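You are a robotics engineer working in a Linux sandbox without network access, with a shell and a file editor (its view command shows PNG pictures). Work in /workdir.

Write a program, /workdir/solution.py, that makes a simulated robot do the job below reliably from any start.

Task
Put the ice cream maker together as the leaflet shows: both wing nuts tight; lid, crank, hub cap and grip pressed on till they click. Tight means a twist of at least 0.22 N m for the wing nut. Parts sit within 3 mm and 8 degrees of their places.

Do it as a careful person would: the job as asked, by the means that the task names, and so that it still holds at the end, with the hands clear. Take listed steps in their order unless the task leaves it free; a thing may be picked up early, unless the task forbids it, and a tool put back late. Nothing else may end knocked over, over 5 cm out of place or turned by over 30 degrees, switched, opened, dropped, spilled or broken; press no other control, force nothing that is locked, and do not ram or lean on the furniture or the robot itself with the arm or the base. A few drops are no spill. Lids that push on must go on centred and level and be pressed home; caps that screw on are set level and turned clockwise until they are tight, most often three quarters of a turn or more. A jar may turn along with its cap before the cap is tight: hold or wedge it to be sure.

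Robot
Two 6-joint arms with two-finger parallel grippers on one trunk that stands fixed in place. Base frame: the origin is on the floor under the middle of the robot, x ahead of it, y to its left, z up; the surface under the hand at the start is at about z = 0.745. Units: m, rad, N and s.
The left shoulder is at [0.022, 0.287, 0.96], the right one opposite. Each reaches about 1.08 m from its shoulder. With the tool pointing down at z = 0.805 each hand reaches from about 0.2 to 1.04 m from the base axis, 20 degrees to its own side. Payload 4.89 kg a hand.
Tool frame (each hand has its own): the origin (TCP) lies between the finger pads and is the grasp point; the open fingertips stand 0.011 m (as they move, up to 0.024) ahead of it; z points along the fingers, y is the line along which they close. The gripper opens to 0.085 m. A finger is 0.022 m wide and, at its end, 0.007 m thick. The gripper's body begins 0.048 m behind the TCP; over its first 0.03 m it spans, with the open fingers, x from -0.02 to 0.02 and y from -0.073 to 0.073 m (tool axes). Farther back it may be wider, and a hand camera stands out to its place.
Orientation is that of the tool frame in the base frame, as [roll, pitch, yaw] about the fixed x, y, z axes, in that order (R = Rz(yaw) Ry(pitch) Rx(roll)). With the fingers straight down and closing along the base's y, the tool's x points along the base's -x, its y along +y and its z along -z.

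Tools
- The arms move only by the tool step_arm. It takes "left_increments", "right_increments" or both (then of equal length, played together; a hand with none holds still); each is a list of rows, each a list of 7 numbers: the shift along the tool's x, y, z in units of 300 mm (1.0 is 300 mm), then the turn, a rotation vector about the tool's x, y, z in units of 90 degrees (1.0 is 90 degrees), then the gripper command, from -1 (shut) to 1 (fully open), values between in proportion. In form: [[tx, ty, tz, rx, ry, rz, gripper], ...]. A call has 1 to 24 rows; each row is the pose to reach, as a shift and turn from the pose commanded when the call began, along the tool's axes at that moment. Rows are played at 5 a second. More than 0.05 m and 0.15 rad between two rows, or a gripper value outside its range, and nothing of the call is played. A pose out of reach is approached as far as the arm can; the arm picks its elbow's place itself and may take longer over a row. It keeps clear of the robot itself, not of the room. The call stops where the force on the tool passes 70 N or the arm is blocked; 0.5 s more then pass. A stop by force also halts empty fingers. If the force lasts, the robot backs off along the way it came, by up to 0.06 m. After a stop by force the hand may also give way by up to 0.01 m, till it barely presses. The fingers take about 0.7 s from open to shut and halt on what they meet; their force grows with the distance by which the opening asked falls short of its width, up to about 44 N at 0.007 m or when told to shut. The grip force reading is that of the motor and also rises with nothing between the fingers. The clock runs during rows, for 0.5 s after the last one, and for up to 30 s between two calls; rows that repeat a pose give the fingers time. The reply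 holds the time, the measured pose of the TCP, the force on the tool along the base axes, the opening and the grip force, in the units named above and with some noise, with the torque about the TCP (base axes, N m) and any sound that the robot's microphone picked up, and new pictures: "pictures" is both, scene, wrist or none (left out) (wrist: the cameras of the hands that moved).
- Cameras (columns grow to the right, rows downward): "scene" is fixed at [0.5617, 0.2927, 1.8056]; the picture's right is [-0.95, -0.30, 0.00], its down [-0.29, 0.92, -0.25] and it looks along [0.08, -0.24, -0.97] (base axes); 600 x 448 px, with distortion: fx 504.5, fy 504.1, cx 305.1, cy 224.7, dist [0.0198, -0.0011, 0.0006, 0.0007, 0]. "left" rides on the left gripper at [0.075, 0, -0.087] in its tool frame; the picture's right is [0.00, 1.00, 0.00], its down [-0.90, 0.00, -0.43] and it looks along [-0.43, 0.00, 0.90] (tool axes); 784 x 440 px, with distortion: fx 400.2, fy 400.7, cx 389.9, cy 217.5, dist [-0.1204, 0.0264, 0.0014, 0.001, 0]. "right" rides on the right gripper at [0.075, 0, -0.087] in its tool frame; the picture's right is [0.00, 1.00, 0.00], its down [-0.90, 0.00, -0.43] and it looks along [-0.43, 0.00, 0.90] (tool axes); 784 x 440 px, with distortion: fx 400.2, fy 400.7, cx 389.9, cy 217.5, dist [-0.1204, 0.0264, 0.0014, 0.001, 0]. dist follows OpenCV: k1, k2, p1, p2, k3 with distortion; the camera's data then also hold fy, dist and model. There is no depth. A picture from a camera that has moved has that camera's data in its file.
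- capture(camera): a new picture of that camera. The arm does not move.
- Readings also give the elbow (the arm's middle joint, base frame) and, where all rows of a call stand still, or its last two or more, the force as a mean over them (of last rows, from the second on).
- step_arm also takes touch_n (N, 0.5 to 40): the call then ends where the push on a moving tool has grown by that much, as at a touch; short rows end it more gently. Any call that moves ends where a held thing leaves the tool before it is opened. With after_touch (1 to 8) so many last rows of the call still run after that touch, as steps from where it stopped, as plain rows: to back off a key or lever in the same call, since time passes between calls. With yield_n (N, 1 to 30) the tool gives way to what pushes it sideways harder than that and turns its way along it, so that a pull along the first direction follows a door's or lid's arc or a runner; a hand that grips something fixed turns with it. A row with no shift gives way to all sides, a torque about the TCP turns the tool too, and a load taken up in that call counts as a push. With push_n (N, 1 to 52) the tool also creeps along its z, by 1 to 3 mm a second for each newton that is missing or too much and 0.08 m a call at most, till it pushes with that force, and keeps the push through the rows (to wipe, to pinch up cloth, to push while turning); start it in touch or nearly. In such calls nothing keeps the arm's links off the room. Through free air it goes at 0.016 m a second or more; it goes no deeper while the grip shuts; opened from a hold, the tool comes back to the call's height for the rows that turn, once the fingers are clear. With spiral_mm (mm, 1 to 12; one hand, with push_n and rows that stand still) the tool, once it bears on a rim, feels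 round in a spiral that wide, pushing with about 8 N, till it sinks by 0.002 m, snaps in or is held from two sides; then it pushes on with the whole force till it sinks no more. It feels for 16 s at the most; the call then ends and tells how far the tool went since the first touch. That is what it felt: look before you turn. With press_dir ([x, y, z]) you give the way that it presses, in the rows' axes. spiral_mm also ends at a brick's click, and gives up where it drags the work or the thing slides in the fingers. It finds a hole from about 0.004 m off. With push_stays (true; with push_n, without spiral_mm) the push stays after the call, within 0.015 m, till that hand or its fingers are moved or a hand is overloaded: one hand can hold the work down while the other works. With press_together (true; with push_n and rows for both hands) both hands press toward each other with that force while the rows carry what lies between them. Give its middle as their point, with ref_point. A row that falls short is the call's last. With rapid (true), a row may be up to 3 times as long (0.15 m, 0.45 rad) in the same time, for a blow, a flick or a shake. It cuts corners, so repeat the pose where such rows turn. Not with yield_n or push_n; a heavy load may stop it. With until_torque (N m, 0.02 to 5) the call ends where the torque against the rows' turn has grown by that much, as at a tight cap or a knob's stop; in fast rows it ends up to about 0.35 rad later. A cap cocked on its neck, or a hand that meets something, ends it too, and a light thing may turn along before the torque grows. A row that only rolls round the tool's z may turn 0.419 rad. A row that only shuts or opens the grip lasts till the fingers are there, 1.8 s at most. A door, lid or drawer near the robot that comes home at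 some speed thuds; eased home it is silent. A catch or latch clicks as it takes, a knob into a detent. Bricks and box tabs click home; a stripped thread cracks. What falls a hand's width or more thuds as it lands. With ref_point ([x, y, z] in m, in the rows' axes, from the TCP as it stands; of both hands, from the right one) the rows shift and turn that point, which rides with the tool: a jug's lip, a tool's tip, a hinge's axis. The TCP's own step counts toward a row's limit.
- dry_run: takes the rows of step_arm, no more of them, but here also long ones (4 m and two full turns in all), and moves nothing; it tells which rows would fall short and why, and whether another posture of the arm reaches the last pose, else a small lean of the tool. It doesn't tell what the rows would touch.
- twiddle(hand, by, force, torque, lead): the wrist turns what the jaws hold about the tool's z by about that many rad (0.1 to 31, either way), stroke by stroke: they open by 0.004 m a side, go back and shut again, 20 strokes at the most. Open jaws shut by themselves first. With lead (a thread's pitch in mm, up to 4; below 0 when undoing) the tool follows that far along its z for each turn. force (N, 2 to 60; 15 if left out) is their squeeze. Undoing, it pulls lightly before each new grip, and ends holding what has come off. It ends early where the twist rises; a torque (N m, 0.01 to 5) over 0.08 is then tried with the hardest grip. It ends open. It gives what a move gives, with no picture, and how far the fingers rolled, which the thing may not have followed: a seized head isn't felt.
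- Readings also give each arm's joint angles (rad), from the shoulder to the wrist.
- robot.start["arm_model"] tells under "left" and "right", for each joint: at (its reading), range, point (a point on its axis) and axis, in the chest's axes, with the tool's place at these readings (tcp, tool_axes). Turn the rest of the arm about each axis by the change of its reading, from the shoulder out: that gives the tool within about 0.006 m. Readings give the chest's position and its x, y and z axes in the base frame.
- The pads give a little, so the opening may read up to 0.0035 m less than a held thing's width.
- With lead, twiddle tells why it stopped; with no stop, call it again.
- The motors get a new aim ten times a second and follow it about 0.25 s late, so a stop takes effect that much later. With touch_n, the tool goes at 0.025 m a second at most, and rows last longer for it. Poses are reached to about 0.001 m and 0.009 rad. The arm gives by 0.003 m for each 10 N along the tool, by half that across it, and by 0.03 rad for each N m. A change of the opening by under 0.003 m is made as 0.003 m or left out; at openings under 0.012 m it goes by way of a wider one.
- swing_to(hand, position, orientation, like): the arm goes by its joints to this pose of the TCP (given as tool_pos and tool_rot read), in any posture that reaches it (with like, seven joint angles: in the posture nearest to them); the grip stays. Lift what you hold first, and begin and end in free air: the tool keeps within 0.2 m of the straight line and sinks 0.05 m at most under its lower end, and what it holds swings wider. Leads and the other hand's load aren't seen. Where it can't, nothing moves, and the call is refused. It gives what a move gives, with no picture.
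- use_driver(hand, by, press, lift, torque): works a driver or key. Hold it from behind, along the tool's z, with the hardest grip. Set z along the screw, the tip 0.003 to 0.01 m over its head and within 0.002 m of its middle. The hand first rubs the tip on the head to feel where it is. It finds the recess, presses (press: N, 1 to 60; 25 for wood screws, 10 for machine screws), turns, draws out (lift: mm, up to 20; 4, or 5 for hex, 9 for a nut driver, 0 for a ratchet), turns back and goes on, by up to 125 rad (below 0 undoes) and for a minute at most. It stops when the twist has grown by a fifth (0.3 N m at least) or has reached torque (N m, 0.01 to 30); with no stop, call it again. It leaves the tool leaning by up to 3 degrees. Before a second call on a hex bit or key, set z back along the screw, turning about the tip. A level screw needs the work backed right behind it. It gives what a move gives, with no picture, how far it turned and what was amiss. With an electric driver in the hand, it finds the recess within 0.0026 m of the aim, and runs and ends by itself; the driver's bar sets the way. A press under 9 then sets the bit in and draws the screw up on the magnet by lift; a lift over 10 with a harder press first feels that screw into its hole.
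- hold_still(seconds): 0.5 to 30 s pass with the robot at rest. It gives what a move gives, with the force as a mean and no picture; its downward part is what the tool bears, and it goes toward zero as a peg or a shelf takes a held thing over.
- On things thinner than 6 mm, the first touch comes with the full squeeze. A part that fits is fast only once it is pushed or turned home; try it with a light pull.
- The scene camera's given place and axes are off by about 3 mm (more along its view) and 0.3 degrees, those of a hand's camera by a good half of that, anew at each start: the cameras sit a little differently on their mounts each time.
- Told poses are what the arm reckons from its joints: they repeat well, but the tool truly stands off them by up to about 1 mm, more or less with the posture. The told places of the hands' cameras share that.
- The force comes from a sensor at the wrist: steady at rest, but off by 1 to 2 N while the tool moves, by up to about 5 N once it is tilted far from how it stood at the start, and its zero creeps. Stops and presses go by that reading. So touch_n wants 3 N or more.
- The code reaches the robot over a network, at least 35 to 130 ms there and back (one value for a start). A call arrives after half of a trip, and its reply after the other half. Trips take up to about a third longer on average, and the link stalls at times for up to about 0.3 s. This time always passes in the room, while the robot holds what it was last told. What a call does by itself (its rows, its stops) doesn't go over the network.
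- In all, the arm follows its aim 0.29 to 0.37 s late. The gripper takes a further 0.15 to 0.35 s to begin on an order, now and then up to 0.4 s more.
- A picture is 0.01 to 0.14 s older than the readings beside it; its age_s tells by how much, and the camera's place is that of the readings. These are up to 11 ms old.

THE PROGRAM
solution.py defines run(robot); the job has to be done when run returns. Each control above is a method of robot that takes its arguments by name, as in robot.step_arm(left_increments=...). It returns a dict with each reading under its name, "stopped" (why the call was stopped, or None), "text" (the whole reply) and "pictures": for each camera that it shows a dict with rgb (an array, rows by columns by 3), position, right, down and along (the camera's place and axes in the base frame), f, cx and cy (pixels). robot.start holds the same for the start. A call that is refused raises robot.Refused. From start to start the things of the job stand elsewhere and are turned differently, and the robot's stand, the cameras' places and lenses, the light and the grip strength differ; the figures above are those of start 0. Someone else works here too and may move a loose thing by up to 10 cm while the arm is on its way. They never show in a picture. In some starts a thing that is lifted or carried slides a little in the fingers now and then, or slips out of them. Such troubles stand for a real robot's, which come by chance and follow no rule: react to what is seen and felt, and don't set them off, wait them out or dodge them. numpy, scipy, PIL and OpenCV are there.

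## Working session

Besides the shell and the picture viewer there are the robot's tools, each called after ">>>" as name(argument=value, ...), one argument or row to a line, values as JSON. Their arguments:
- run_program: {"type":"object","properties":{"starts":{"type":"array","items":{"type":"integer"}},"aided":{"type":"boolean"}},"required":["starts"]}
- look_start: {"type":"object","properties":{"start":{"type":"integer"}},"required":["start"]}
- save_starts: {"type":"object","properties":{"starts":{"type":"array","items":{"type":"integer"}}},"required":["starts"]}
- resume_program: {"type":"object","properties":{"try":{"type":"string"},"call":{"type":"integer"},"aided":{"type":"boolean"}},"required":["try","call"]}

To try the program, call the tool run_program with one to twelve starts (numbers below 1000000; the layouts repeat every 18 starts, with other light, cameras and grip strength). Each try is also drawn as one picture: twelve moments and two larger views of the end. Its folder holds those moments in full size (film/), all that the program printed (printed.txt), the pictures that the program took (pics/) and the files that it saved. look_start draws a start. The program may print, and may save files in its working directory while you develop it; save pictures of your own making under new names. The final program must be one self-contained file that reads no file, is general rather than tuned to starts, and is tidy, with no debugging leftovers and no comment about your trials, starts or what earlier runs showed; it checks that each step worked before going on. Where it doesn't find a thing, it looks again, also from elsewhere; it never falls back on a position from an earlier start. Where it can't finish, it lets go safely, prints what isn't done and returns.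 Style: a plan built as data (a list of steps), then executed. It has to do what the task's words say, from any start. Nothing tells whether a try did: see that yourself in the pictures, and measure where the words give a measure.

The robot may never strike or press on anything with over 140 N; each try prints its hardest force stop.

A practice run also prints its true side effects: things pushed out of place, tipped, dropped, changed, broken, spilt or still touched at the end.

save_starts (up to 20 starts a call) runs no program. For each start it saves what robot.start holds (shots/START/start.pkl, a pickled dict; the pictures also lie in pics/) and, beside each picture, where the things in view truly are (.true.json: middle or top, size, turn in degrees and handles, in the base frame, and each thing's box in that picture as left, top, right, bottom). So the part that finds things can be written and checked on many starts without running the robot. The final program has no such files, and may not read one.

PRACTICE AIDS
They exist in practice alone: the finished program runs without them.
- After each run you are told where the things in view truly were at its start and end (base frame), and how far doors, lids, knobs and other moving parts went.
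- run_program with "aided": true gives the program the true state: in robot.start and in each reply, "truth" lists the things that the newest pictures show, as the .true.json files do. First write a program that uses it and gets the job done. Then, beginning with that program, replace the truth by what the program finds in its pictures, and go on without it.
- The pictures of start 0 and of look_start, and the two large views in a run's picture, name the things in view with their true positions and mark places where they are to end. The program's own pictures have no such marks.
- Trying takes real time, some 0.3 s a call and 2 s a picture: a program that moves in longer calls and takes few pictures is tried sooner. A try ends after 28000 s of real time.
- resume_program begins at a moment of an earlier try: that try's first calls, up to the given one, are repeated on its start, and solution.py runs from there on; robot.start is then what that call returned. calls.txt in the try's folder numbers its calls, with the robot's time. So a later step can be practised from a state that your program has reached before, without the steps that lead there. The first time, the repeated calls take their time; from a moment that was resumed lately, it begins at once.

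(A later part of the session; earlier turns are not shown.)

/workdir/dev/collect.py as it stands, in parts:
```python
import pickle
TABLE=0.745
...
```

>>> run_program(
  starts=[18,19,20,21,22,23,24,25,26,27,28,29],
  aided=true,
)

```text
start 18: the program ran to its end; ended at 94 s after 83 calls; force stops 0; side effects: none; picture: runs/012_start18/film.png
truly, at the start (base frame, m): ice cream maker tub middle [0.7, 0.015, 0.826], turned 178.0 degrees; cream can middle [0.854, 0.365, 0.807], turned 26.0 degrees; dasher middle [0.78, 0.175, 0.841], turned 124.0 degrees; freezer bridge middle [0.816, -0.248, 0.766], turned 168.0 degrees; shaft bushing middle [0.638, 0.221, 0.765], turned -131.0 degrees; cream can lid middle [0.639, 0.345, 0.767], turned 5.0 degrees; wing nut middle [0.753, -0.146, 0.765], turned -55.0 degrees; wing nut middle [0.592, -0.146, 0.765], turned 120.0 degrees; freezer crank middle [0.574, -0.219, 0.763], turned -14.0 degrees; hub cap middle [0.589, -0.352, 0.764], turned -22.0 degrees; crank grip middle [0.653, -0.323, 0.768], turned -130.0 degrees; first ice cream maker parts board middle [0.741, 0.28, 0.756], turned -90.0 degrees; second ice cream maker parts board middle [0.716, -0.275, 0.759], turned -91.0 degrees
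truly, at the end (base frame, m): ice cream maker tub middle [0.7, 0.015, 0.826], turned 178.0 degrees; cream can middle [0.854, 0.365, 0.807], turned 26.0 degrees; dasher middle [0.78, 0.175, 0.841], turned 124.0 degrees; freezer bridge middle [0.816, -0.248, 0.766], turned 168.0 degrees; shaft bushing middle [0.638, 0.221, 0.765], turned -131.0 degrees; cream can lid middle [0.639, 0.345, 0.767], turned 5.0 degrees; wing nut middle [0.753, -0.146, 0.765], turned -55.0 degrees; wing nut middle [0.592, -0.146, 0.765], turned 120.0 degrees; freezer crank middle [0.574, -0.219, 0.763], turned -14.0 degrees; hub cap middle [0.589, -0.352, 0.764], turned -22.0 degrees; crank grip middle [0.653, -0.323, 0.768], turned -130.0 degrees
left mount [0.61917098 0.91771823 0.14858937] 9.3
right mount [-0.74736858 -2.14786392  1.88604603] 18.5
ice cream maker tub 26.1 [[0.0, 0.18, 0.23], [-0.04, 0.02, 0.28], [-0.1, -0.14, 0.23]]
cream can 33.3 [[-0.08, -0.11, 0.18], [-0.03, 0.0, 0.22], [-0.07, 0.12, 0.18]]
dasher 39.5 [[-0.04, 0.15, 0.2], [-0.04, 0.01, 0.25], [-0.12, -0.1, 0.2]]
shaft bushing 45.6 [[-0.03, 0.01, 0.18], [-0.03, 0.11, 0.14], [-0.11, -0.02, 0.14]]
cream can lid 51.5 [[-0.08, -0.09, 0.16], [-0.03, 0.0, 0.2], [-0.05, 0.11, 0.16]]
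freezer bridge 63.1 [[-0.12, 0.11, 0.21], [-0.16, -0.05, 0.21], [0.11, -0.13, 0.21]]
wing nut 69.9 [[0.08, -0.07, 0.14], [-0.03, -0.01, 0.18], [-0.02, -0.11, 0.14]]
wing nut 2 75.8 [[-0.01, -0.11, 0.14], [-0.02, -0.01, 0.18], [-0.1, 0.05, 0.14]]
freezer crank 80.9 [[-0.1, 0.07, 0.17], [-0.03, -0.01, 0.21], [-0.03, -0.13, 0.17]]
hub cap 86.0 [[-0.07, 0.08, 0.14], [-0.03, -0.0, 0.17], [-0.05, -0.1, 0.14]]
crank grip 91.1 [[-0.04, -0.11, 0.15], [-0.03, -0.01, 0.19], [-0.08, 0.08, 0.15]]

start 19: the program ran to its end; ended at 105 s after 83 calls; force stops 0; side effects: none; picture: runs/012_start19/film.png
truly, at the start (base frame, m): ice cream maker tub middle [0.72, 0.147, 0.826], turned -30.0 degrees; cream can middle [0.817, 0.509, 0.807], turned 69.0 degrees; dasher middle [0.886, 0.375, 0.841], turned -152.0 degrees; freezer bridge middle [0.87, -0.14, 0.769], turned -90.0 degrees; shaft bushing middle [0.711, 0.371, 0.765], turned -30.0 degrees; cream can lid middle [0.629, 0.569, 0.765], turned 26.0 degrees; wing nut middle [0.751, -0.019, 0.765], turned 168.0 degrees; wing nut middle [0.748, -0.112, 0.765], turned -177.0 degrees; freezer crank middle [0.69, -0.088, 0.777], turned -90.0 degrees; hub cap middle [0.726, -0.166, 0.764], turned 85.0 degrees; crank grip middle [0.736, -0.325, 0.758], turned -133.0 degrees; second ice cream maker parts board middle [0.77, -0.14, 0.759], turned -90.0 degrees
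truly, at the end (base frame, m): ice cream maker tub middle [0.72, 0.147, 0.826], turned -30.0 degrees; cream can middle [0.817, 0.509, 0.807], turned 69.0 degrees; dasher middle [0.886, 0.375, 0.841], turned -152.0 degrees; freezer bridge middle [0.87, -0.14, 0.769], turned -90.0 degrees; shaft bushing middle [0.711, 0.371, 0.765], turned -30.0 degrees; cream can lid middle [0.629, 0.569, 0.765], turned 26.0 degrees; wing nut middle [0.751, -0.019, 0.765], turned 168.0 degrees; wing nut middle [0.748, -0.112, 0.765], turned -177.0 degrees; freezer crank middle [0.69, -0.088, 0.777], turned -90.0 degrees; hub cap middle [0.726, -0.166, 0.764], turned 85.0 degrees; crank grip middle [0.736, -0.325, 0.758], turned -133.0 degrees; first ice cream maker parts board middle [0.767, 0.459, 0.756], turned -95.0 degrees
left mount [ 1.34266494  0.31340522 -0.74413885] 9.0
right mount [-2.54468308  0.14741525  1.02617198] 18.4
ice cream maker tub 26.9 [[-0.03, 0.17, 0.23], [-0.09, -0.12, 0.25], [0.13, 0.11, 0.23]]
cream can 35.2 [[-0.06, -0.12, 0.18], [-0.03, -0.0, 0.22], [-0.09, 0.11, 0.18]]
dasher 41.7 [[-0.08, 0.13, 0.2], [-0.04, 0.0, 0.25], [-0.09, -0.13, 0.2]]
shaft bushing 49.4 [[-0.03, 0.0, 0.18], [-0.05, 0.1, 0.14], [0.04, -0.1, 0.14]]
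cream can lid 55.7 [[-0.04, -0.12, 0.16], [-0.03, -0.01, 0.2], [-0.09, 0.08, 0.16]]
freezer bridge 68.0 [[-0.04, -0.16, 0.21], [-0.16, 0.02, 0.21], [-0.05, 0.14, 0.23]]
wing nut 76.9 [[-0.0, -0.11, 0.14], [-0.02, -0.01, 0.18], [0.09, -0.06, 0.14]]
wing nut 2 83.8 [[-0.11, 0.0, 0.14], [-0.02, -0.11, 0.14], [-0.05, 0.1, 0.14]]
freezer crank 90.6 [[-0.11, 0.06, 0.17], [-0.03, -0.02, 0.21], [-0.01, -0.13, 0.17]]
hub cap 96.2 [[-0.02, -0.1, 0.14], [-0.03, -0.01, 0.17], [-0.09, 0.06, 0.14]]
crank grip 102.3 [[-0.07, 0.09, 0.15], [-0.03, -0.0, 0.19], [-0.05, -0.1, 0.15]]

start 20: the program ran to its end; ended at 102 s after 83 calls; force stops 0; side effects: none; picture: runs/012_start20/film.png
truly, at the start (base frame, m): ice cream maker tub middle [0.767, 0.004, 0.826], turned -111.0 degrees; cream can middle [0.755, 0.349, 0.807], turned 38.0 degrees; dasher middle [0.815, 0.226, 0.841], turned 68.0 degrees; freezer bridge middle [0.845, -0.292, 0.769], turned -92.0 degrees; shaft bushing middle [0.694, 0.202, 0.765], turned -80.0 degrees; cream can lid middle [0.626, 0.359, 0.766], turned -47.0 degrees; wing nut middle [0.73, -0.164, 0.765], turned 167.0 degrees; wing nut middle [0.681, -0.185, 0.765], turned -104.0 degrees; freezer crank middle [0.594, -0.227, 0.762], turned -40.0 degrees; hub cap middle [0.691, -0.435, 0.758], turned -55.0 degrees; crank grip middle [0.662, -0.312, 0.768], turned 79.0 degrees; second ice cream maker parts board middle [0.745, -0.289, 0.759], turned -92.0 degrees; first ice cream maker parts board middle [0.77, 0.29, 0.756], turned -90.0 degrees
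truly, at the end (base frame, m): ice cream maker tub middle [0.767, 0.004, 0.826], turned -111.0 degrees; cream can middle [0.755, 0.349, 0.807], turned 38.0 degrees; dasher middle [0.815, 0.226, 0.841], turned 68.0 degrees; freezer bridge middle [0.845, -0.292, 0.769], turned -92.0 degrees; shaft bushing middle [0.694, 0.202, 0.765], turned -80.0 degrees; cream can lid middle [0.626, 0.359, 0.766], turned -47.0 degrees; wing nut middle [0.73, -0.164, 0.765], turned 167.0 degrees; wing nut middle [0.681, -0.185, 0.765], turned -104.0 degrees; freezer crank middle [0.594, -0.227, 0.762], turned -40.0 degrees; hub cap middle [0.691, -0.435, 0.758], turned -55.0 degrees; crank grip middle [0.662, -0.312, 0.768], turned 79.0 degrees
left mount [ 0.41841128 -0.24816974 -1.91940383] 9.2
right mount [1.02229241 0.05214396 1.59958803] 19.1
ice cream maker tub 29.8 [[-0.01, 0.23, 0.3], [-0.17, 0.01, 0.23], [-0.02, -0.04, 0.28]]
cream can 36.8 [[-0.08, -0.11, 0.18], [-0.04, 0.0, 0.22], [-0.06, 0.12, 0.18]]
dasher 43.3 [[-0.05, 0.15, 0.2], [-0.04, 0.01, 0.25], [-0.11, -0.1, 0.2]]
shaft bushing 49.8 [[-0.03, 0.01, 0.18], [-0.13, -0.05, 0.11], [-0.1, 0.08, 0.13]]
cream can lid 56.4 [[-0.08, -0.1, 0.16], [-0.03, 0.0, 0.2], [-0.06, 0.11, 0.16]]
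freezer bridge 66.4 [[-0.07, -0.15, 0.21], [-0.04, -0.01, 0.27], [-0.03, 0.16, 0.21]]
wing nut 74.0 [[-0.03, 0.01, 0.18], [-0.02, -0.11, 0.14], [0.08, -0.07, 0.15]]
wing nut 2 80.4 [[0.08, -0.08, 0.14], [-0.11, 0.01, 0.14], [-0.02, -0.11, 0.14]]
freezer crank 86.2 [[-0.03, -0.13, 0.17], [-0.03, -0.01, 0.21], [-0.1, 0.08, 0.17]]
hub cap 92.5 [[-0.05, 0.09, 0.14], [-0.03, 0.0, 0.17], [-0.06, -0.09, 0.14]]
crank grip 98.2 [[-0.04, -0.1, 0.15], [-0.03, -0.0, 0.19], [-0.08, 0.08, 0.15]]

start 21: the program ran to its end; ended at 98 s after 83 calls; force stops 0; side effects: none; picture: runs/012_start21/film.png
truly, at the start (base frame, m): ice cream maker tub middle [0.69, -0.05, 0.826], turned -90.0 degrees; cream can middle [0.687, 0.374, 0.805], turned -8.0 degrees; dasher middle [0.803, 0.122, 0.841], turned -126.0 degrees; freezer bridge middle [0.776, -0.331, 0.767], turned -107.0 degrees; shaft bushing middle [0.555, 0.104, 0.765], turned -29.0 degrees; cream can lid middle [0.578, 0.317, 0.767], turned 97.0 degrees; wing nut middle [0.557, -0.323, 0.765], turned -175.0 degrees; wing nut middle [0.603, -0.353, 0.765], turned -84.0 degrees; freezer crank middle [0.555, -0.211, 0.764], turned -96.0 degrees; hub cap middle [0.653, -0.47, 0.764], turned -77.0 degrees; crank grip middle [0.555, -0.382, 0.768], turned 169.0 degrees; second ice cream maker parts board middle [0.644, -0.338, 0.759], turned -92.0 degrees; first ice cream maker parts board middle [0.665, 0.22, 0.756], turned -89.0 degrees
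truly, at the end (base frame, m): ice cream maker tub middle [0.69, -0.05, 0.826], turned -90.0 degrees; cream can middle [0.687, 0.374, 0.805], turned -8.0 degrees; dasher middle [0.803, 0.122, 0.841], turned -126.0 degrees; freezer bridge middle [0.776, -0.331, 0.767], turned -107.0 degrees; shaft bushing middle [0.555, 0.104, 0.765], turned -29.0 degrees; cream can lid middle [0.578, 0.317, 0.767], turned 97.0 degrees; wing nut middle [0.557, -0.323, 0.765], turned -175.0 degrees; wing nut middle [0.603, -0.353, 0.765], turned -84.0 degrees; freezer crank middle [0.555, -0.211, 0.764], turned -96.0 degrees; hub cap middle [0.653, -0.47, 0.764], turned -77.0 degrees; crank grip middle [0.555, -0.382, 0.768], turned 169.0 degrees; second ice cream maker parts board middle [0.644, -0.338, 0.759], turned -92.0 degrees
left mount [0.11765289 1.40930741 0.68493542] 9.3
right mount [ 3.22604553 -0.96933221 -1.44881855] 19.0
ice cream maker tub 26.9 [[-0.05, 0.22, 0.18], [-0.02, 0.04, 0.28], [-0.16, -0.06, 0.23]]
cream can 34.0 [[-0.08, -0.11, 0.18], [-0.04, 0.0, 0.23], [-0.07, 0.12, 0.18]]
dasher 40.7 [[-0.03, 0.15, 0.2], [-0.04, 0.02, 0.25], [-0.12, -0.09, 0.2]]
shaft bushing 47.4 [[-0.0, 0.11, 0.14], [-0.02, 0.01, 0.18], [-0.1, -0.04, 0.14]]
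cream can lid 55.3 [[-0.09, -0.09, 0.16], [-0.05, 0.11, 0.16], [0.03, -0.12, 0.16]]
freezer bridge 65.4 [[-0.07, -0.15, 0.21], [-0.04, -0.0, 0.27], [-0.03, 0.16, 0.21]]
wing nut 72.4 [[-0.08, 0.08, 0.14], [-0.03, -0.0, 0.18], [-0.04, -0.1, 0.14]]
wing nut 2 77.7 [[-0.05, -0.1, 0.14], [-0.03, -0.0, 0.18], [-0.07, 0.09, 0.14]]
freezer crank 83.3 [[-0.02, -0.13, 0.17], [-0.03, -0.01, 0.21], [-0.11, 0.07, 0.17]]
hub cap 89.6 [[-0.05, 0.09, 0.14], [-0.03, 0.0, 0.17], [-0.07, -0.08, 0.14]]
crank grip 95.2 [[-0.05, -0.1, 0.15], [-0.03, -0.0, 0.19], [-0.07, 0.09, 0.15]]

start 22: the program ran to its end; ended at 111 s after 83 calls; force stops 0; side effects: none; picture: runs/012_start22/film.png
truly, at the start (base frame, m): ice cream maker tub middle [0.773, 0.012, 0.826], turned -93.0 degrees; cream can middle [0.914, 0.266, 0.807], turned 19.0 degrees; dasher middle [0.651, 0.225, 0.841], turned -179.0 degrees; freezer bridge middle [0.87, -0.29, 0.769], turned -90.0 degrees; shaft bushing middle [0.828, 0.227, 0.765], turned -11.0 degrees; cream can lid middle [0.637, 0.43, 0.763], turned -179.0 degrees; wing nut middle [0.631, -0.255, 0.765], turned 60.0 degrees; wing nut middle [0.653, -0.138, 0.754], turned -168.0 degrees; freezer crank middle [0.69, -0.238, 0.777], turned -90.0 degrees; hub cap middle [0.811, -0.458, 0.754], turned -53.0 degrees; crank grip middle [0.818, -0.403, 0.768], turned -176.0 degrees; second ice cream maker parts board middle [0.77, -0.29, 0.759], turned -90.0 degrees; first ice cream maker parts board middle [0.778, 0.305, 0.756], turned -89.0 degrees
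truly, at the end (base frame, m): ice cream maker tub middle [0.773, 0.012, 0.826], turned -93.0 degrees; cream can middle [0.914, 0.266, 0.807], turned 19.0 degrees; dasher middle [0.651, 0.225, 0.841], turned -179.0 degrees; freezer bridge middle [0.87, -0.29, 0.769], turned -90.0 degrees; shaft bushing middle [0.828, 0.227, 0.765], turned -11.0 degrees; cream can lid middle [0.637, 0.43, 0.763], turned -179.0 degrees; wing nut middle [0.631, -0.255, 0.765], turned 60.0 degrees; wing nut middle [0.653, -0.138, 0.754], turned -168.0 degrees; freezer crank middle [0.69, -0.238, 0.777], turned -90.0 degrees; hub cap middle [0.811, -0.458, 0.754], turned -53.0 degrees; crank grip middle [0.818, -0.403, 0.768], turned -176.0 degrees
left mount [-0.03381049 -0.58027169  1.30554025] 9.2
right mount [ 0.13170697  0.44233016 -1.04567743] 18.6
ice cream maker tub 28.1 [[-0.16, -0.08, 0.23], [-0.06, 0.11, 0.26], [0.1, 0.05, 0.26]]
cream can 36.8 [[-0.09, -0.1, 0.18], [-0.05, 0.13, 0.18], [-0.16, 0.03, 0.16]]
dasher 43.2 [[-0.04, 0.15, 0.2], [-0.04, 0.01, 0.25], [-0.12, -0.1, 0.2]]
shaft bushing 56.3 [[-0.1, -0.03, 0.14], [-0.08, 0.07, 0.14], [0.09, 0.0, 0.15]]
cream can lid 65.2 [[-0.07, -0.11, 0.16], [-0.03, -0.0, 0.2], [-0.07, 0.1, 0.16]]
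freezer bridge 75.2 [[-0.07, -0.15, 0.21], [-0.04, -0.01, 0.27], [-0.04, 0.16, 0.21]]
wing nut 82.8 [[-0.08, 0.07, 0.14], [-0.03, -0.01, 0.18], [-0.03, -0.11, 0.14]]
wing nut 2 88.6 [[-0.01, -0.11, 0.15], [-0.03, -0.01, 0.19], [-0.1, 0.06, 0.15]]
freezer crank 94.3 [[-0.1, 0.08, 0.17], [-0.03, -0.01, 0.21], [-0.04, -0.12, 0.17]]
hub cap 100.1 [[-0.05, 0.09, 0.14], [-0.03, 0.0, 0.18], [-0.06, -0.09, 0.14]]
crank grip 106.5 [[-0.06, -0.1, 0.15], [-0.03, -0.0, 0.19], [-0.07, 0.09, 0.15]]

start 23: the program ran to its end; ended at 102 s after 83 calls; force stops 0; side effects: none; picture: runs/012_start23/film.png
truly, at the start (base frame, m): ice cream maker tub middle [0.697, 0.095, 0.826], turned 170.0 degrees; cream can middle [0.784, 0.5, 0.807], turned -4.0 degrees; dasher middle [0.789, 0.321, 0.841], turned 44.0 degrees; freezer bridge middle [0.82, -0.19, 0.769], turned -90.0 degrees; shaft bushing middle [0.664, 0.354, 0.765], turned -113.0 degrees; cream can lid middle [0.628, 0.529, 0.767], turned 21.0 degrees; wing nut middle [0.701, -0.138, 0.765], turned 170.0 degrees; wing nut middle [0.776, -0.061, 0.765], turned -85.0 degrees; freezer crank middle [0.64, -0.138, 0.777], turned -90.0 degrees; hub cap middle [0.59, -0.284, 0.764], turned -2.0 degrees; crank grip middle [0.77, -0.383, 0.758], turned 136.0 degrees; second ice cream maker parts board middle [0.72, -0.19, 0.759], turned -90.0 degrees; first ice cream maker parts board middle [0.696, 0.411, 0.756], turned -90.0 degrees
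truly, at the end (base frame, m): ice cream maker tub middle [0.697, 0.095, 0.826], turned 170.0 degrees; cream can middle [0.784, 0.5, 0.807], turned -4.0 degrees; dasher middle [0.789, 0.321, 0.841], turned 44.0 degrees; freezer bridge middle [0.82, -0.19, 0.769], turned -90.0 degrees; shaft bushing middle [0.664, 0.354, 0.765], turned -113.0 degrees; cream can lid middle [0.628, 0.529, 0.767], turned 21.0 degrees; wing nut middle [0.701, -0.138, 0.765], turned 170.0 degrees; wing nut middle [0.776, -0.061, 0.765], turned -85.0 degrees; freezer crank middle [0.64, -0.138, 0.777], turned -90.0 degrees; hub cap middle [0.59, -0.284, 0.764], turned -2.0 degrees; crank grip middle [0.77, -0.383, 0.758], turned 136.0 degrees; first ice cream maker parts board middle [0.696, 0.411, 0.756], turned -90.0 degrees
left mount [ 1.97518107  0.25610741 -2.37136804] 8.8
right mount [-0.1993375  -0.19053961  1.49984173] 18.3
ice cream maker tub 25.3 [[-0.02, 0.17, 0.23], [-0.04, 0.02, 0.28], [-0.09, -0.15, 0.23]]
cream can 36.1 [[-0.02, -0.11, 0.19], [-0.09, 0.11, 0.18], [-0.13, -0.02, 0.18]]
dasher 43.3 [[-0.07, 0.14, 0.2], [-0.04, 0.0, 0.25], [-0.1, -0.12, 0.2]]
shaft bushing 51.6 [[-0.1, -0.04, 0.14], [-0.05, 0.1, 0.14], [-0.0, -0.03, 0.18]]
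cream can lid 58.3 [[-0.05, -0.12, 0.16], [-0.03, -0.01, 0.2], [-0.09, 0.09, 0.16]]
freezer bridge 69.2 [[-0.04, -0.16, 0.21], [-0.16, 0.03, 0.21], [-0.06, 0.16, 0.21]]
wing nut 75.8 [[-0.02, -0.11, 0.14], [-0.11, 0.01, 0.15], [0.09, -0.07, 0.14]]
wing nut 2 82.2 [[0.09, -0.07, 0.14], [-0.02, -0.01, 0.18], [-0.01, -0.11, 0.14]]
freezer crank 87.9 [[-0.02, -0.13, 0.17], [-0.03, -0.01, 0.21], [-0.11, 0.07, 0.17]]
hub cap 93.4 [[-0.08, 0.07, 0.14], [-0.03, -0.01, 0.17], [-0.03, -0.1, 0.14]]
crank grip 99.2 [[-0.07, 0.09, 0.15], [-0.03, -0.0, 0.19], [-0.06, -0.1, 0.15]]

start 24: the program ran to its end; ended at 114 s after 83 calls; force stops 0; side effects: none; picture: runs/012_start24/film.png
truly, at the start (base frame, m): ice cream maker tub middle [0.654, -0.021, 0.826], turned -82.0 degrees; cream can middle [0.794, 0.407, 0.807], turned -18.0 degrees; dasher middle [0.604, 0.155, 0.841], turned 20.0 degrees; freezer bridge middle [0.854, -0.286, 0.765], turned 122.0 degrees; shaft bushing middle [0.658, 0.231, 0.765], turned -85.0 degrees; cream can lid middle [0.656, 0.325, 0.767], turned 75.0 degrees; wing nut middle [0.792, -0.124, 0.753], turned -169.0 degrees; wing nut middle [0.689, -0.247, 0.765], turned 65.0 degrees; freezer crank middle [0.64, -0.238, 0.777], turned -90.0 degrees; hub cap middle [0.748, -0.345, 0.764], turned -24.0 degrees; crank grip middle [0.775, -0.433, 0.763], turned -134.0 degrees; second ice cream maker parts board middle [0.72, -0.29, 0.759], turned -90.0 degrees; first ice cream maker parts board middle [0.713, 0.295, 0.756], turned -85.0 degrees
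truly, at the end (base frame, m): ice cream maker tub middle [0.654, -0.021, 0.826], turned -82.0 degrees; cream can middle [0.794, 0.407, 0.807], turned -18.0 degrees; dasher middle [0.604, 0.155, 0.841], turned 20.0 degrees; freezer bridge middle [0.854, -0.286, 0.765], turned 122.0 degrees; shaft bushing middle [0.658, 0.231, 0.765], turned -85.0 degrees; cream can lid middle [0.656, 0.325, 0.767], turned 75.0 degrees; wing nut middle [0.792, -0.124, 0.753], turned -169.0 degrees; wing nut middle [0.689, -0.247, 0.765], turned 65.0 degrees; freezer crank middle [0.64, -0.238, 0.777], turned -90.0 degrees; hub cap middle [0.748, -0.345, 0.764], turned -24.0 degrees; crank grip middle [0.775, -0.433, 0.763], turned -134.0 degrees
left mount [-2.08665802 -1.15393799  1.73973542] 9.9
right mount [ 0.33933196 -1.43334997  0.54208853] 19.6
ice cream maker tub 28.7 [[-0.16, -0.06, 0.23], [-0.02, 0.04, 0.28], [0.16, 0.08, 0.23]]
cream can 36.8 [[-0.08, -0.11, 0.18], [-0.04, 0.0, 0.22], [-0.07, 0.12, 0.18]]
dasher 44.1 [[-0.02, 0.15, 0.2], [-0.04, 0.02, 0.25], [-0.13, -0.08, 0.2]]
shaft bushing 52.9 [[-0.03, 0.01, 0.18], [-0.03, 0.11, 0.14], [0.02, -0.11, 0.14]]
cream can lid 61.6 [[-0.12, 0.01, 0.16], [-0.05, 0.12, 0.16], [-0.04, -0.1, 0.17]]
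freezer bridge 73.1 [[-0.13, -0.1, 0.22], [-0.11, 0.12, 0.21], [0.02, -0.16, 0.21]]
wing nut 81.1 [[-0.02, -0.11, 0.15], [-0.06, 0.08, 0.16], [0.08, -0.07, 0.15]]
wing nut 2 89.5 [[0.08, -0.08, 0.15], [-0.03, -0.01, 0.18], [-0.03, -0.11, 0.15]]
freezer crank 97.1 [[-0.03, -0.12, 0.17], [-0.13, 0.02, 0.17], [0.09, -0.09, 0.17]]
hub cap 104.6 [[-0.07, 0.08, 0.14], [-0.03, -0.0, 0.17], [-0.05, -0.1, 0.14]]
crank grip 110.7 [[-0.06, 0.1, 0.15], [-0.03, 0.0, 0.19], [-0.06, -0.09, 0.15]]

start 25: the program ran to its end; ended at 100 s after 83 calls; force stops 0; side effects: none; picture: runs/012_start25/film.png
truly, at the start (base frame, m): ice cream maker tub middle [0.72, -0.004, 0.826], turned 6.0 degrees; cream can middle [0.821, 0.309, 0.807], turned 70.0 degrees; dasher middle [0.735, 0.208, 0.841], turned -6.0 degrees; freezer bridge middle [0.837, -0.278, 0.769], turned -85.0 degrees; shaft bushing middle [0.622, 0.102, 0.755], turned 100.0 degrees; cream can lid middle [0.629, 0.294, 0.767], turned 45.0 degrees; wing nut middle [0.664, -0.185, 0.765], turned -24.0 degrees; wing nut middle [0.584, -0.272, 0.759], turned 24.0 degrees; freezer crank middle [0.574, -0.162, 0.757], turned -94.0 degrees; hub cap middle [0.778, -0.399, 0.764], turned -142.0 degrees; crank grip middle [0.724, -0.448, 0.758], turned 24.0 degrees; second ice cream maker parts board middle [0.738, -0.287, 0.759], turned -85.0 degrees; first ice cream maker parts board middle [0.704, 0.276, 0.756], turned -96.0 degrees
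truly, at the end (base frame, m): ice cream maker tub middle [0.72, -0.004, 0.826], turned 6.0 degrees; cream can middle [0.821, 0.309, 0.807], turned 70.0 degrees; dasher middle [0.735, 0.208, 0.841], turned -6.0 degrees; freezer bridge middle [0.837, -0.278, 0.769], turned -85.0 degrees; shaft bushing middle [0.622, 0.102, 0.755], turned 100.0 degrees; cream can lid middle [0.629, 0.294, 0.767], turned 45.0 degrees; wing nut middle [0.664, -0.185, 0.765], turned -24.0 degrees; wing nut middle [0.584, -0.272, 0.759], turned 24.0 degrees; freezer crank middle [0.574, -0.162, 0.757], turned -94.0 degrees; hub cap middle [0.778, -0.399, 0.764], turned -142.0 degrees; crank grip middle [0.724, -0.448, 0.758], turned 24.0 degrees
left mount [-0.2980068   0.37752983  1.62221277] 9.2
right mount [ 0.76043309 -0.02178363 -2.57978806] 18.4
ice cream maker tub 26.1 [[0.0, 0.17, 0.23], [-0.04, 0.03, 0.28], [-0.17, 0.11, 0.2]]
cream can 32.8 [[-0.09, -0.1, 0.18], [-0.03, 0.0, 0.22], [-0.06, 0.13, 0.18]]
dasher 38.8 [[-0.04, 0.15, 0.2], [-0.04, 0.01, 0.25], [-0.12, -0.1, 0.2]]
shaft bushing 48.2 [[-0.11, 0.0, 0.15], [-0.06, 0.09, 0.15], [-0.01, -0.02, 0.18]]
cream can lid 55.4 [[-0.09, -0.09, 0.16], [-0.03, 0.01, 0.2], [-0.04, 0.12, 0.16]]
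freezer bridge 65.3 [[-0.06, -0.15, 0.21], [-0.04, -0.01, 0.27], [-0.04, 0.16, 0.21]]
wing nut 72.1 [[-0.02, -0.11, 0.15], [-0.11, 0.01, 0.14], [0.08, -0.07, 0.14]]
wing nut 2 79.0 [[-0.08, 0.07, 0.15], [-0.03, -0.01, 0.18], [-0.03, -0.11, 0.15]]
freezer crank 84.8 [[-0.01, -0.13, 0.17], [-0.03, -0.02, 0.21], [-0.11, 0.06, 0.17]]
hub cap 91.5 [[-0.06, 0.09, 0.14], [-0.03, -0.0, 0.17], [-0.05, -0.09, 0.14]]
crank grip 97.0 [[-0.07, -0.09, 0.15], [-0.03, 0.0, 0.19], [-0.06, 0.1, 0.15]]

start 26: the program ran to its end; ended at 98 s after 83 calls; force stops 0; side effects: none; picture: runs/012_start26/film.png
truly, at the start (base frame, m): ice cream maker tub middle [0.733, 0.045, 0.826], turned -88.0 degrees; cream can middle [0.75, 0.45, 0.807], turned -81.0 degrees; dasher middle [0.838, 0.276, 0.841], turned 90.0 degrees; freezer bridge middle [0.86, -0.18, 0.764], turned -53.0 degrees; shaft bushing middle [0.63, 0.279, 0.765], turned 3.0 degrees; cream can lid middle [0.594, 0.399, 0.767], turned -22.0 degrees; wing nut middle [0.636, -0.256, 0.765], turned 123.0 degrees; wing nut middle [0.699, -0.239, 0.765], turned 154.0 degrees; freezer crank middle [0.58, -0.156, 0.763], turned -25.0 degrees; hub cap middle [0.548, -0.326, 0.754], turned -93.0 degrees; crank grip middle [0.718, -0.425, 0.758], turned 53.0 degrees; second ice cream maker parts board middle [0.72, -0.24, 0.759], turned -90.0 degrees; first ice cream maker parts board middle [0.731, 0.374, 0.756], turned -77.0 degrees
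truly, at the end (base frame, m): ice cream maker tub middle [0.733, 0.045, 0.826], turned -88.0 degrees; cream can middle [0.75, 0.45, 0.807], turned -81.0 degrees; dasher middle [0.838, 0.276, 0.841], turned 90.0 degrees; freezer bridge middle [0.86, -0.18, 0.764], turned -53.0 degrees; shaft bushing middle [0.63, 0.279, 0.765], turned 3.0 degrees; cream can lid middle [0.594, 0.399, 0.767], turned -22.0 degrees; wing nut middle [0.636, -0.256, 0.765], turned 123.0 degrees; wing nut middle [0.699, -0.239, 0.765], turned 154.0 degrees; freezer crank middle [0.58, -0.156, 0.763], turned -25.0 degrees; hub cap middle [0.548, -0.326, 0.754], turned -93.0 degrees; crank grip middle [0.718, -0.425, 0.758], turned 53.0 degrees; first ice cream maker parts board middle [0.731, 0.374, 0.756], turned -77.0 degrees
left mount [ 0.13122436  1.73919984 -0.95260092] 9.2
right mount [ 0.52983385 -2.33215014  0.85001143] 18.4
ice cream maker tub 27.4 [[-0.16, -0.08, 0.23], [-0.06, 0.11, 0.26], [0.1, 0.05, 0.26]]
cream can 35.8 [[-0.07, -0.12, 0.18], [-0.04, -0.0, 0.22], [-0.08, 0.11, 0.18]]
dasher 43.9 [[-0.06, 0.14, 0.2], [-0.04, 0.01, 0.25], [-0.11, -0.11, 0.2]]
shaft bushing 51.8 [[-0.08, -0.07, 0.14], [0.05, 0.08, 0.15], [-0.08, 0.07, 0.14]]
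cream can lid 57.2 [[-0.07, -0.1, 0.16], [-0.03, 0.0, 0.2], [-0.06, 0.11, 0.16]]
freezer bridge 66.8 [[-0.12, -0.11, 0.21], [-0.04, -0.01, 0.27], [-0.15, 0.1, 0.21]]
wing nut 73.7 [[-0.08, 0.07, 0.15], [-0.03, -0.01, 0.18], [-0.03, -0.11, 0.14]]
wing nut 2 78.9 [[-0.03, -0.11, 0.14], [-0.03, -0.01, 0.18], [-0.08, 0.07, 0.14]]
freezer crank 84.3 [[-0.01, -0.13, 0.17], [-0.03, -0.02, 0.21], [-0.11, 0.06, 0.17]]
hub cap 89.9 [[-0.07, 0.08, 0.15], [-0.03, -0.01, 0.18], [-0.04, -0.1, 0.14]]
crank grip 95.5 [[-0.06, 0.1, 0.15], [-0.03, -0.0, 0.19], [-0.06, -0.1, 0.15]]

start 27: the program ran to its end; ended at 106 s after 83 calls; force stops 0; side effects: none; picture: runs/012_start27/film.png
truly, at the start (base frame, m): ice cream maker tub middle [0.74, 0.133, 0.826], turned 169.0 degrees; cream can middle [0.794, 0.467, 0.807], turned 33.0 degrees; dasher middle [1.042, 0.349, 0.764], turned -91.0 degrees; freezer bridge middle [0.926, -0.024, 0.756], turned 91.0 degrees; shaft bushing middle [0.753, 0.343, 0.765], turned 1.0 degrees; cream can lid middle [0.651, 0.496, 0.767], turned -166.0 degrees; wing nut middle [0.722, -0.009, 0.765], turned 3.0 degrees; wing nut middle [0.753, -0.129, 0.765], turned -93.0 degrees; freezer crank middle [0.632, -0.067, 0.763], turned -31.0 degrees; hub cap middle [0.745, -0.22, 0.764], turned 44.0 degrees; crank grip middle [0.854, -0.301, 0.758], turned -83.0 degrees; first ice cream maker parts board middle [0.769, 0.409, 0.756], turned -87.0 degrees; second ice cream maker parts board middle [0.77, -0.14, 0.759], turned -90.0 degrees
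truly, at the end (base frame, m): ice cream maker tub middle [0.74, 0.133, 0.826], turned 169.0 degrees; cream can middle [0.794, 0.467, 0.807], turned 33.0 degrees; dasher middle [1.042, 0.349, 0.764], turned -91.0 degrees; freezer bridge middle [0.926, -0.024, 0.756], turned 91.0 degrees; shaft bushing middle [0.753, 0.343, 0.765], turned 1.0 degrees; cream can lid middle [0.651, 0.496, 0.767], turned -166.0 degrees; wing nut middle [0.722, -0.009, 0.765], turned 3.0 degrees; wing nut middle [0.753, -0.129, 0.765], turned -93.0 degrees; freezer crank middle [0.632, -0.067, 0.763], turned -31.0 degrees; hub cap middle [0.745, -0.22, 0.764], turned 44.0 degrees; crank grip middle [0.854, -0.301, 0.758], turned -83.0 degrees; first ice cream maker parts board middle [0.769, 0.409, 0.756], turned -87.0 degrees
left mount [-0.5380004   0.57373226 -3.10509597] 9.3
right mount [0.10181359 1.2195231  4.43647647] 18.1
ice cream maker tub 27.0 [[-0.03, 0.17, 0.23], [-0.04, 0.02, 0.28], [-0.14, -0.1, 0.23]]
cream can 34.5 [[-0.07, -0.12, 0.18], [-0.04, -0.0, 0.22], [-0.08, 0.11, 0.18]]
dasher 43.4 [[-0.14, 0.14, 0.17], [-0.16, -0.12, 0.17], [-0.15, 0.0, 0.21]]
shaft bushing 51.3 [[0.04, -0.1, 0.14], [-0.03, 0.0, 0.18], [0.06, 0.09, 0.14]]
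cream can lid 58.8 [[-0.05, -0.11, 0.16], [-0.03, -0.0, 0.2], [-0.08, 0.09, 0.16]]
freezer bridge 69.4 [[-0.08, -0.19, 0.18], [-0.12, -0.05, 0.24], [-0.26, 0.08, 0.23]]
wing nut 78.8 [[0.09, -0.06, 0.14], [-0.0, -0.11, 0.14], [-0.1, -0.05, 0.14]]
wing nut 2 85.1 [[-0.05, 0.1, 0.15], [-0.02, -0.11, 0.14], [-0.11, 0.01, 0.15]]
freezer crank 90.6 [[-0.0, -0.13, 0.17], [-0.03, -0.02, 0.21], [-0.12, 0.06, 0.17]]
hub cap 96.5 [[-0.08, 0.07, 0.14], [-0.03, -0.01, 0.17], [-0.03, -0.1, 0.14]]
crank grip 102.1 [[-0.08, 0.09, 0.15], [-0.03, -0.0, 0.19], [-0.05, -0.11, 0.15]]

start 28: the program ran to its end; ended at 108 s after 83 calls; force stops 0; side effects: none; picture: runs/012_start28/film.png
truly, at the start (base frame, m): ice cream maker tub middle [0.611, -0.081, 0.826], turned 5.0 degrees; cream can middle [0.746, 0.296, 0.807], turned 89.0 degrees; dasher middle [0.679, 0.093, 0.841], turned 62.0 degrees; freezer bridge middle [0.72, -0.34, 0.769], turned -90.0 degrees; shaft bushing middle [0.584, 0.12, 0.765], turned 147.0 degrees; cream can lid middle [0.638, 0.229, 0.767], turned -152.0 degrees; wing nut middle [0.608, -0.282, 0.765], turned -159.0 degrees; wing nut middle [0.488, -0.359, 0.765], turned 49.0 degrees; freezer crank middle [0.54, -0.288, 0.777], turned -90.0 degrees; hub cap middle [0.635, -0.471, 0.764], turned -111.0 degrees; crank grip middle [0.851, -0.423, 0.758], turned -16.0 degrees; first ice cream maker parts board middle [0.615, 0.206, 0.756], turned -88.0 degrees; second ice cream maker parts board middle [0.62, -0.34, 0.759], turned -90.0 degrees
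truly, at the end (base frame, m): ice cream maker tub middle [0.611, -0.081, 0.826], turned 5.0 degrees; cream can middle [0.746, 0.296, 0.807], turned 89.0 degrees; dasher middle [0.679, 0.093, 0.841], turned 62.0 degrees; freezer bridge middle [0.72, -0.34, 0.769], turned -90.0 degrees; shaft bushing middle [0.584, 0.12, 0.765], turned 147.0 degrees; cream can lid middle [0.555, 0.271, 0.767], turned -153.0 degrees; wing nut middle [0.608, -0.282, 0.765], turned -159.0 degrees; wing nut middle [0.488, -0.359, 0.765], turned 49.0 degrees; freezer crank middle [0.54, -0.288, 0.777], turned -90.0 degrees; hub cap middle [0.635, -0.471, 0.764], turned -111.0 degrees; crank grip middle [0.851, -0.423, 0.758], turned -16.0 degrees; second ice cream maker parts board middle [0.62, -0.34, 0.759], turned -90.0 degrees
left mount [-1.0368959   1.99375333  1.50664883] 9.6
right mount [-0.30794674  1.055351    1.43798032] 19.5
ice cream maker tub 27.6 [[0.03, 0.17, 0.23], [-0.04, 0.01, 0.28], [-0.05, -0.17, 0.23]]
cream can 36.6 [[-0.05, -0.1, 0.19], [-0.05, 0.13, 0.18], [-0.14, 0.02, 0.18]]
dasher 44.2 [[-0.01, 0.15, 0.2], [-0.03, 0.02, 0.25], [-0.13, -0.08, 0.2]]
shaft bushing 52.1 [[-0.03, -0.12, 0.2], [-0.01, 0.11, 0.14], [-0.11, 0.0, 0.14]]
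cream can lid 59.9 [[-0.12, -0.02, 0.16], [0.09, 0.05, 0.18], [-0.03, 0.12, 0.16]]
freezer bridge 69.6 [[-0.07, -0.15, 0.21], [-0.04, -0.0, 0.27], [-0.03, 0.16, 0.21]]
wing nut 76.4 [[-0.04, -0.1, 0.14], [-0.11, 0.03, 0.15], [0.07, -0.08, 0.14]]
wing nut 2 83.6 [[-0.07, 0.08, 0.14], [-0.03, -0.0, 0.18], [-0.05, -0.1, 0.14]]
freezer crank 90.0 [[-0.04, -0.12, 0.17], [-0.13, 0.03, 0.17], [0.09, -0.09, 0.17]]
hub cap 97.4 [[-0.05, 0.1, 0.14], [-0.03, 0.0, 0.17], [-0.06, -0.08, 0.14]]
crank grip 104.0 [[-0.06, -0.09, 0.15], [-0.03, -0.0, 0.19], [-0.06, 0.1, 0.15]]

start 29: the program ran to its end; ended at 111 s after 83 calls; force stops 0; side effects: none; picture: runs/012_start29/film.png
truly, at the start (base frame, m): ice cream maker tub middle [0.768, 0.031, 0.826], turned -98.0 degrees; cream can middle [0.898, 0.399, 0.807], turned -53.0 degrees; dasher middle [0.907, 0.266, 0.841], turned -144.0 degrees; freezer bridge middle [0.928, -0.219, 0.757], turned -84.0 degrees; shaft bushing middle [0.656, 0.223, 0.755], turned -113.0 degrees; cream can lid middle [0.715, 0.439, 0.767], turned -126.0 degrees; wing nut middle [0.784, -0.259, 0.765], turned -131.0 degrees; wing nut middle [0.754, -0.211, 0.765], turned -178.0 degrees; freezer crank middle [0.625, -0.116, 0.763], turned -97.0 degrees; hub cap middle [0.626, -0.387, 0.754], turned -147.0 degrees; crank grip middle [0.695, -0.353, 0.768], turned -5.0 degrees; second ice cream maker parts board middle [0.77, -0.24, 0.759], turned -90.0 degrees; first ice cream maker parts board middle [0.801, 0.327, 0.756], turned -87.0 degrees
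truly, at the end (base frame, m): ice cream maker tub middle [0.768, 0.031, 0.826], turned -98.0 degrees; cream can middle [0.898, 0.399, 0.807], turned -53.0 degrees; dasher middle [0.907, 0.266, 0.841], turned -144.0 degrees; freezer bridge middle [0.928, -0.219, 0.757], turned -84.0 degrees; shaft bushing middle [0.656, 0.223, 0.755], turned -113.0 degrees; cream can lid middle [0.715, 0.439, 0.767], turned -126.0 degrees; wing nut middle [0.784, -0.259, 0.765], turned -131.0 degrees; wing nut middle [0.754, -0.211, 0.765], turned -178.0 degrees; freezer crank middle [0.625, -0.116, 0.763], turned -97.0 degrees; hub cap middle [0.626, -0.387, 0.754], turned -147.0 degrees; crank grip middle [0.695, -0.353, 0.768], turned -5.0 degrees
left mount [ 0.7608589  -0.55284148 -4.22526007] 9.6
right mount [0.65047109 0.78946268 0.12638282] 19.2
ice cream maker tub 29.7 [[-0.15, -0.08, 0.23], [-0.06, 0.11, 0.26], [0.1, 0.05, 0.26]]
cream can 41.7 [[-0.03, -0.11, 0.19], [-0.07, 0.12, 0.18], [-0.14, -0.0, 0.18]]
dasher 49.3 [[-0.06, 0.14, 0.2], [-0.18, 0.03, 0.18], [-0.11, -0.11, 0.2]]
shaft bushing 56.3 [[-0.09, -0.07, 0.15], [-0.03, 0.01, 0.18], [-0.03, 0.11, 0.15]]
cream can lid 62.2 [[-0.06, -0.11, 0.16], [-0.03, -0.0, 0.2], [-0.07, 0.1, 0.16]]
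freezer bridge 74.3 [[-0.06, -0.15, 0.22], [-0.16, -0.03, 0.22], [-0.12, 0.14, 0.2]]
wing nut 81.1 [[-0.03, 0.11, 0.15], [-0.04, -0.1, 0.14], [-0.11, 0.03, 0.14]]
wing nut 2 87.7 [[-0.11, 0.02, 0.14], [-0.03, -0.11, 0.14], [-0.0, 0.09, 0.16]]
freezer crank 94.8 [[-0.01, -0.13, 0.17], [-0.03, -0.02, 0.21], [-0.11, 0.06, 0.17]]
hub cap 101.7 [[-0.06, 0.08, 0.14], [-0.03, -0.0, 0.18], [-0.05, -0.09, 0.14]]
crank grip 107.4 [[-0.05, -0.1, 0.15], [-0.03, -0.0, 0.19], [-0.07, 0.09, 0.15]]
```

```bash
ls /workdir/runs
```

```text
002_start16
004_start15
005_start2
006_start10
007_start10
008_start5
009_start5
010_start5
011_start24
011_start25
011_start26
011_start27
012_start18
012_start19
012_start20
012_start21
012_start22
012_start23
012_start24
012_start25
012_start26
012_start27
012_start28
012_start29
```

```bash
cd /workdir; sed -i "s/^import pickle$/import pickle\n_log=open('log.txt','w')\ndef print(*a): _log.write(' '.join(map(str,a))+'\\\\n'); _log.flush()/" dev/collect.py; head -4 dev/collect.py; cat src/[a-e]_*.py dev/collect.py > solution.py
```

```text
import pickle
_log=open('log.txt','w')
def print(*a): _log.write(' '.join(map(str,a))+'\n'); _log.flush()
TABLE=0.745
```

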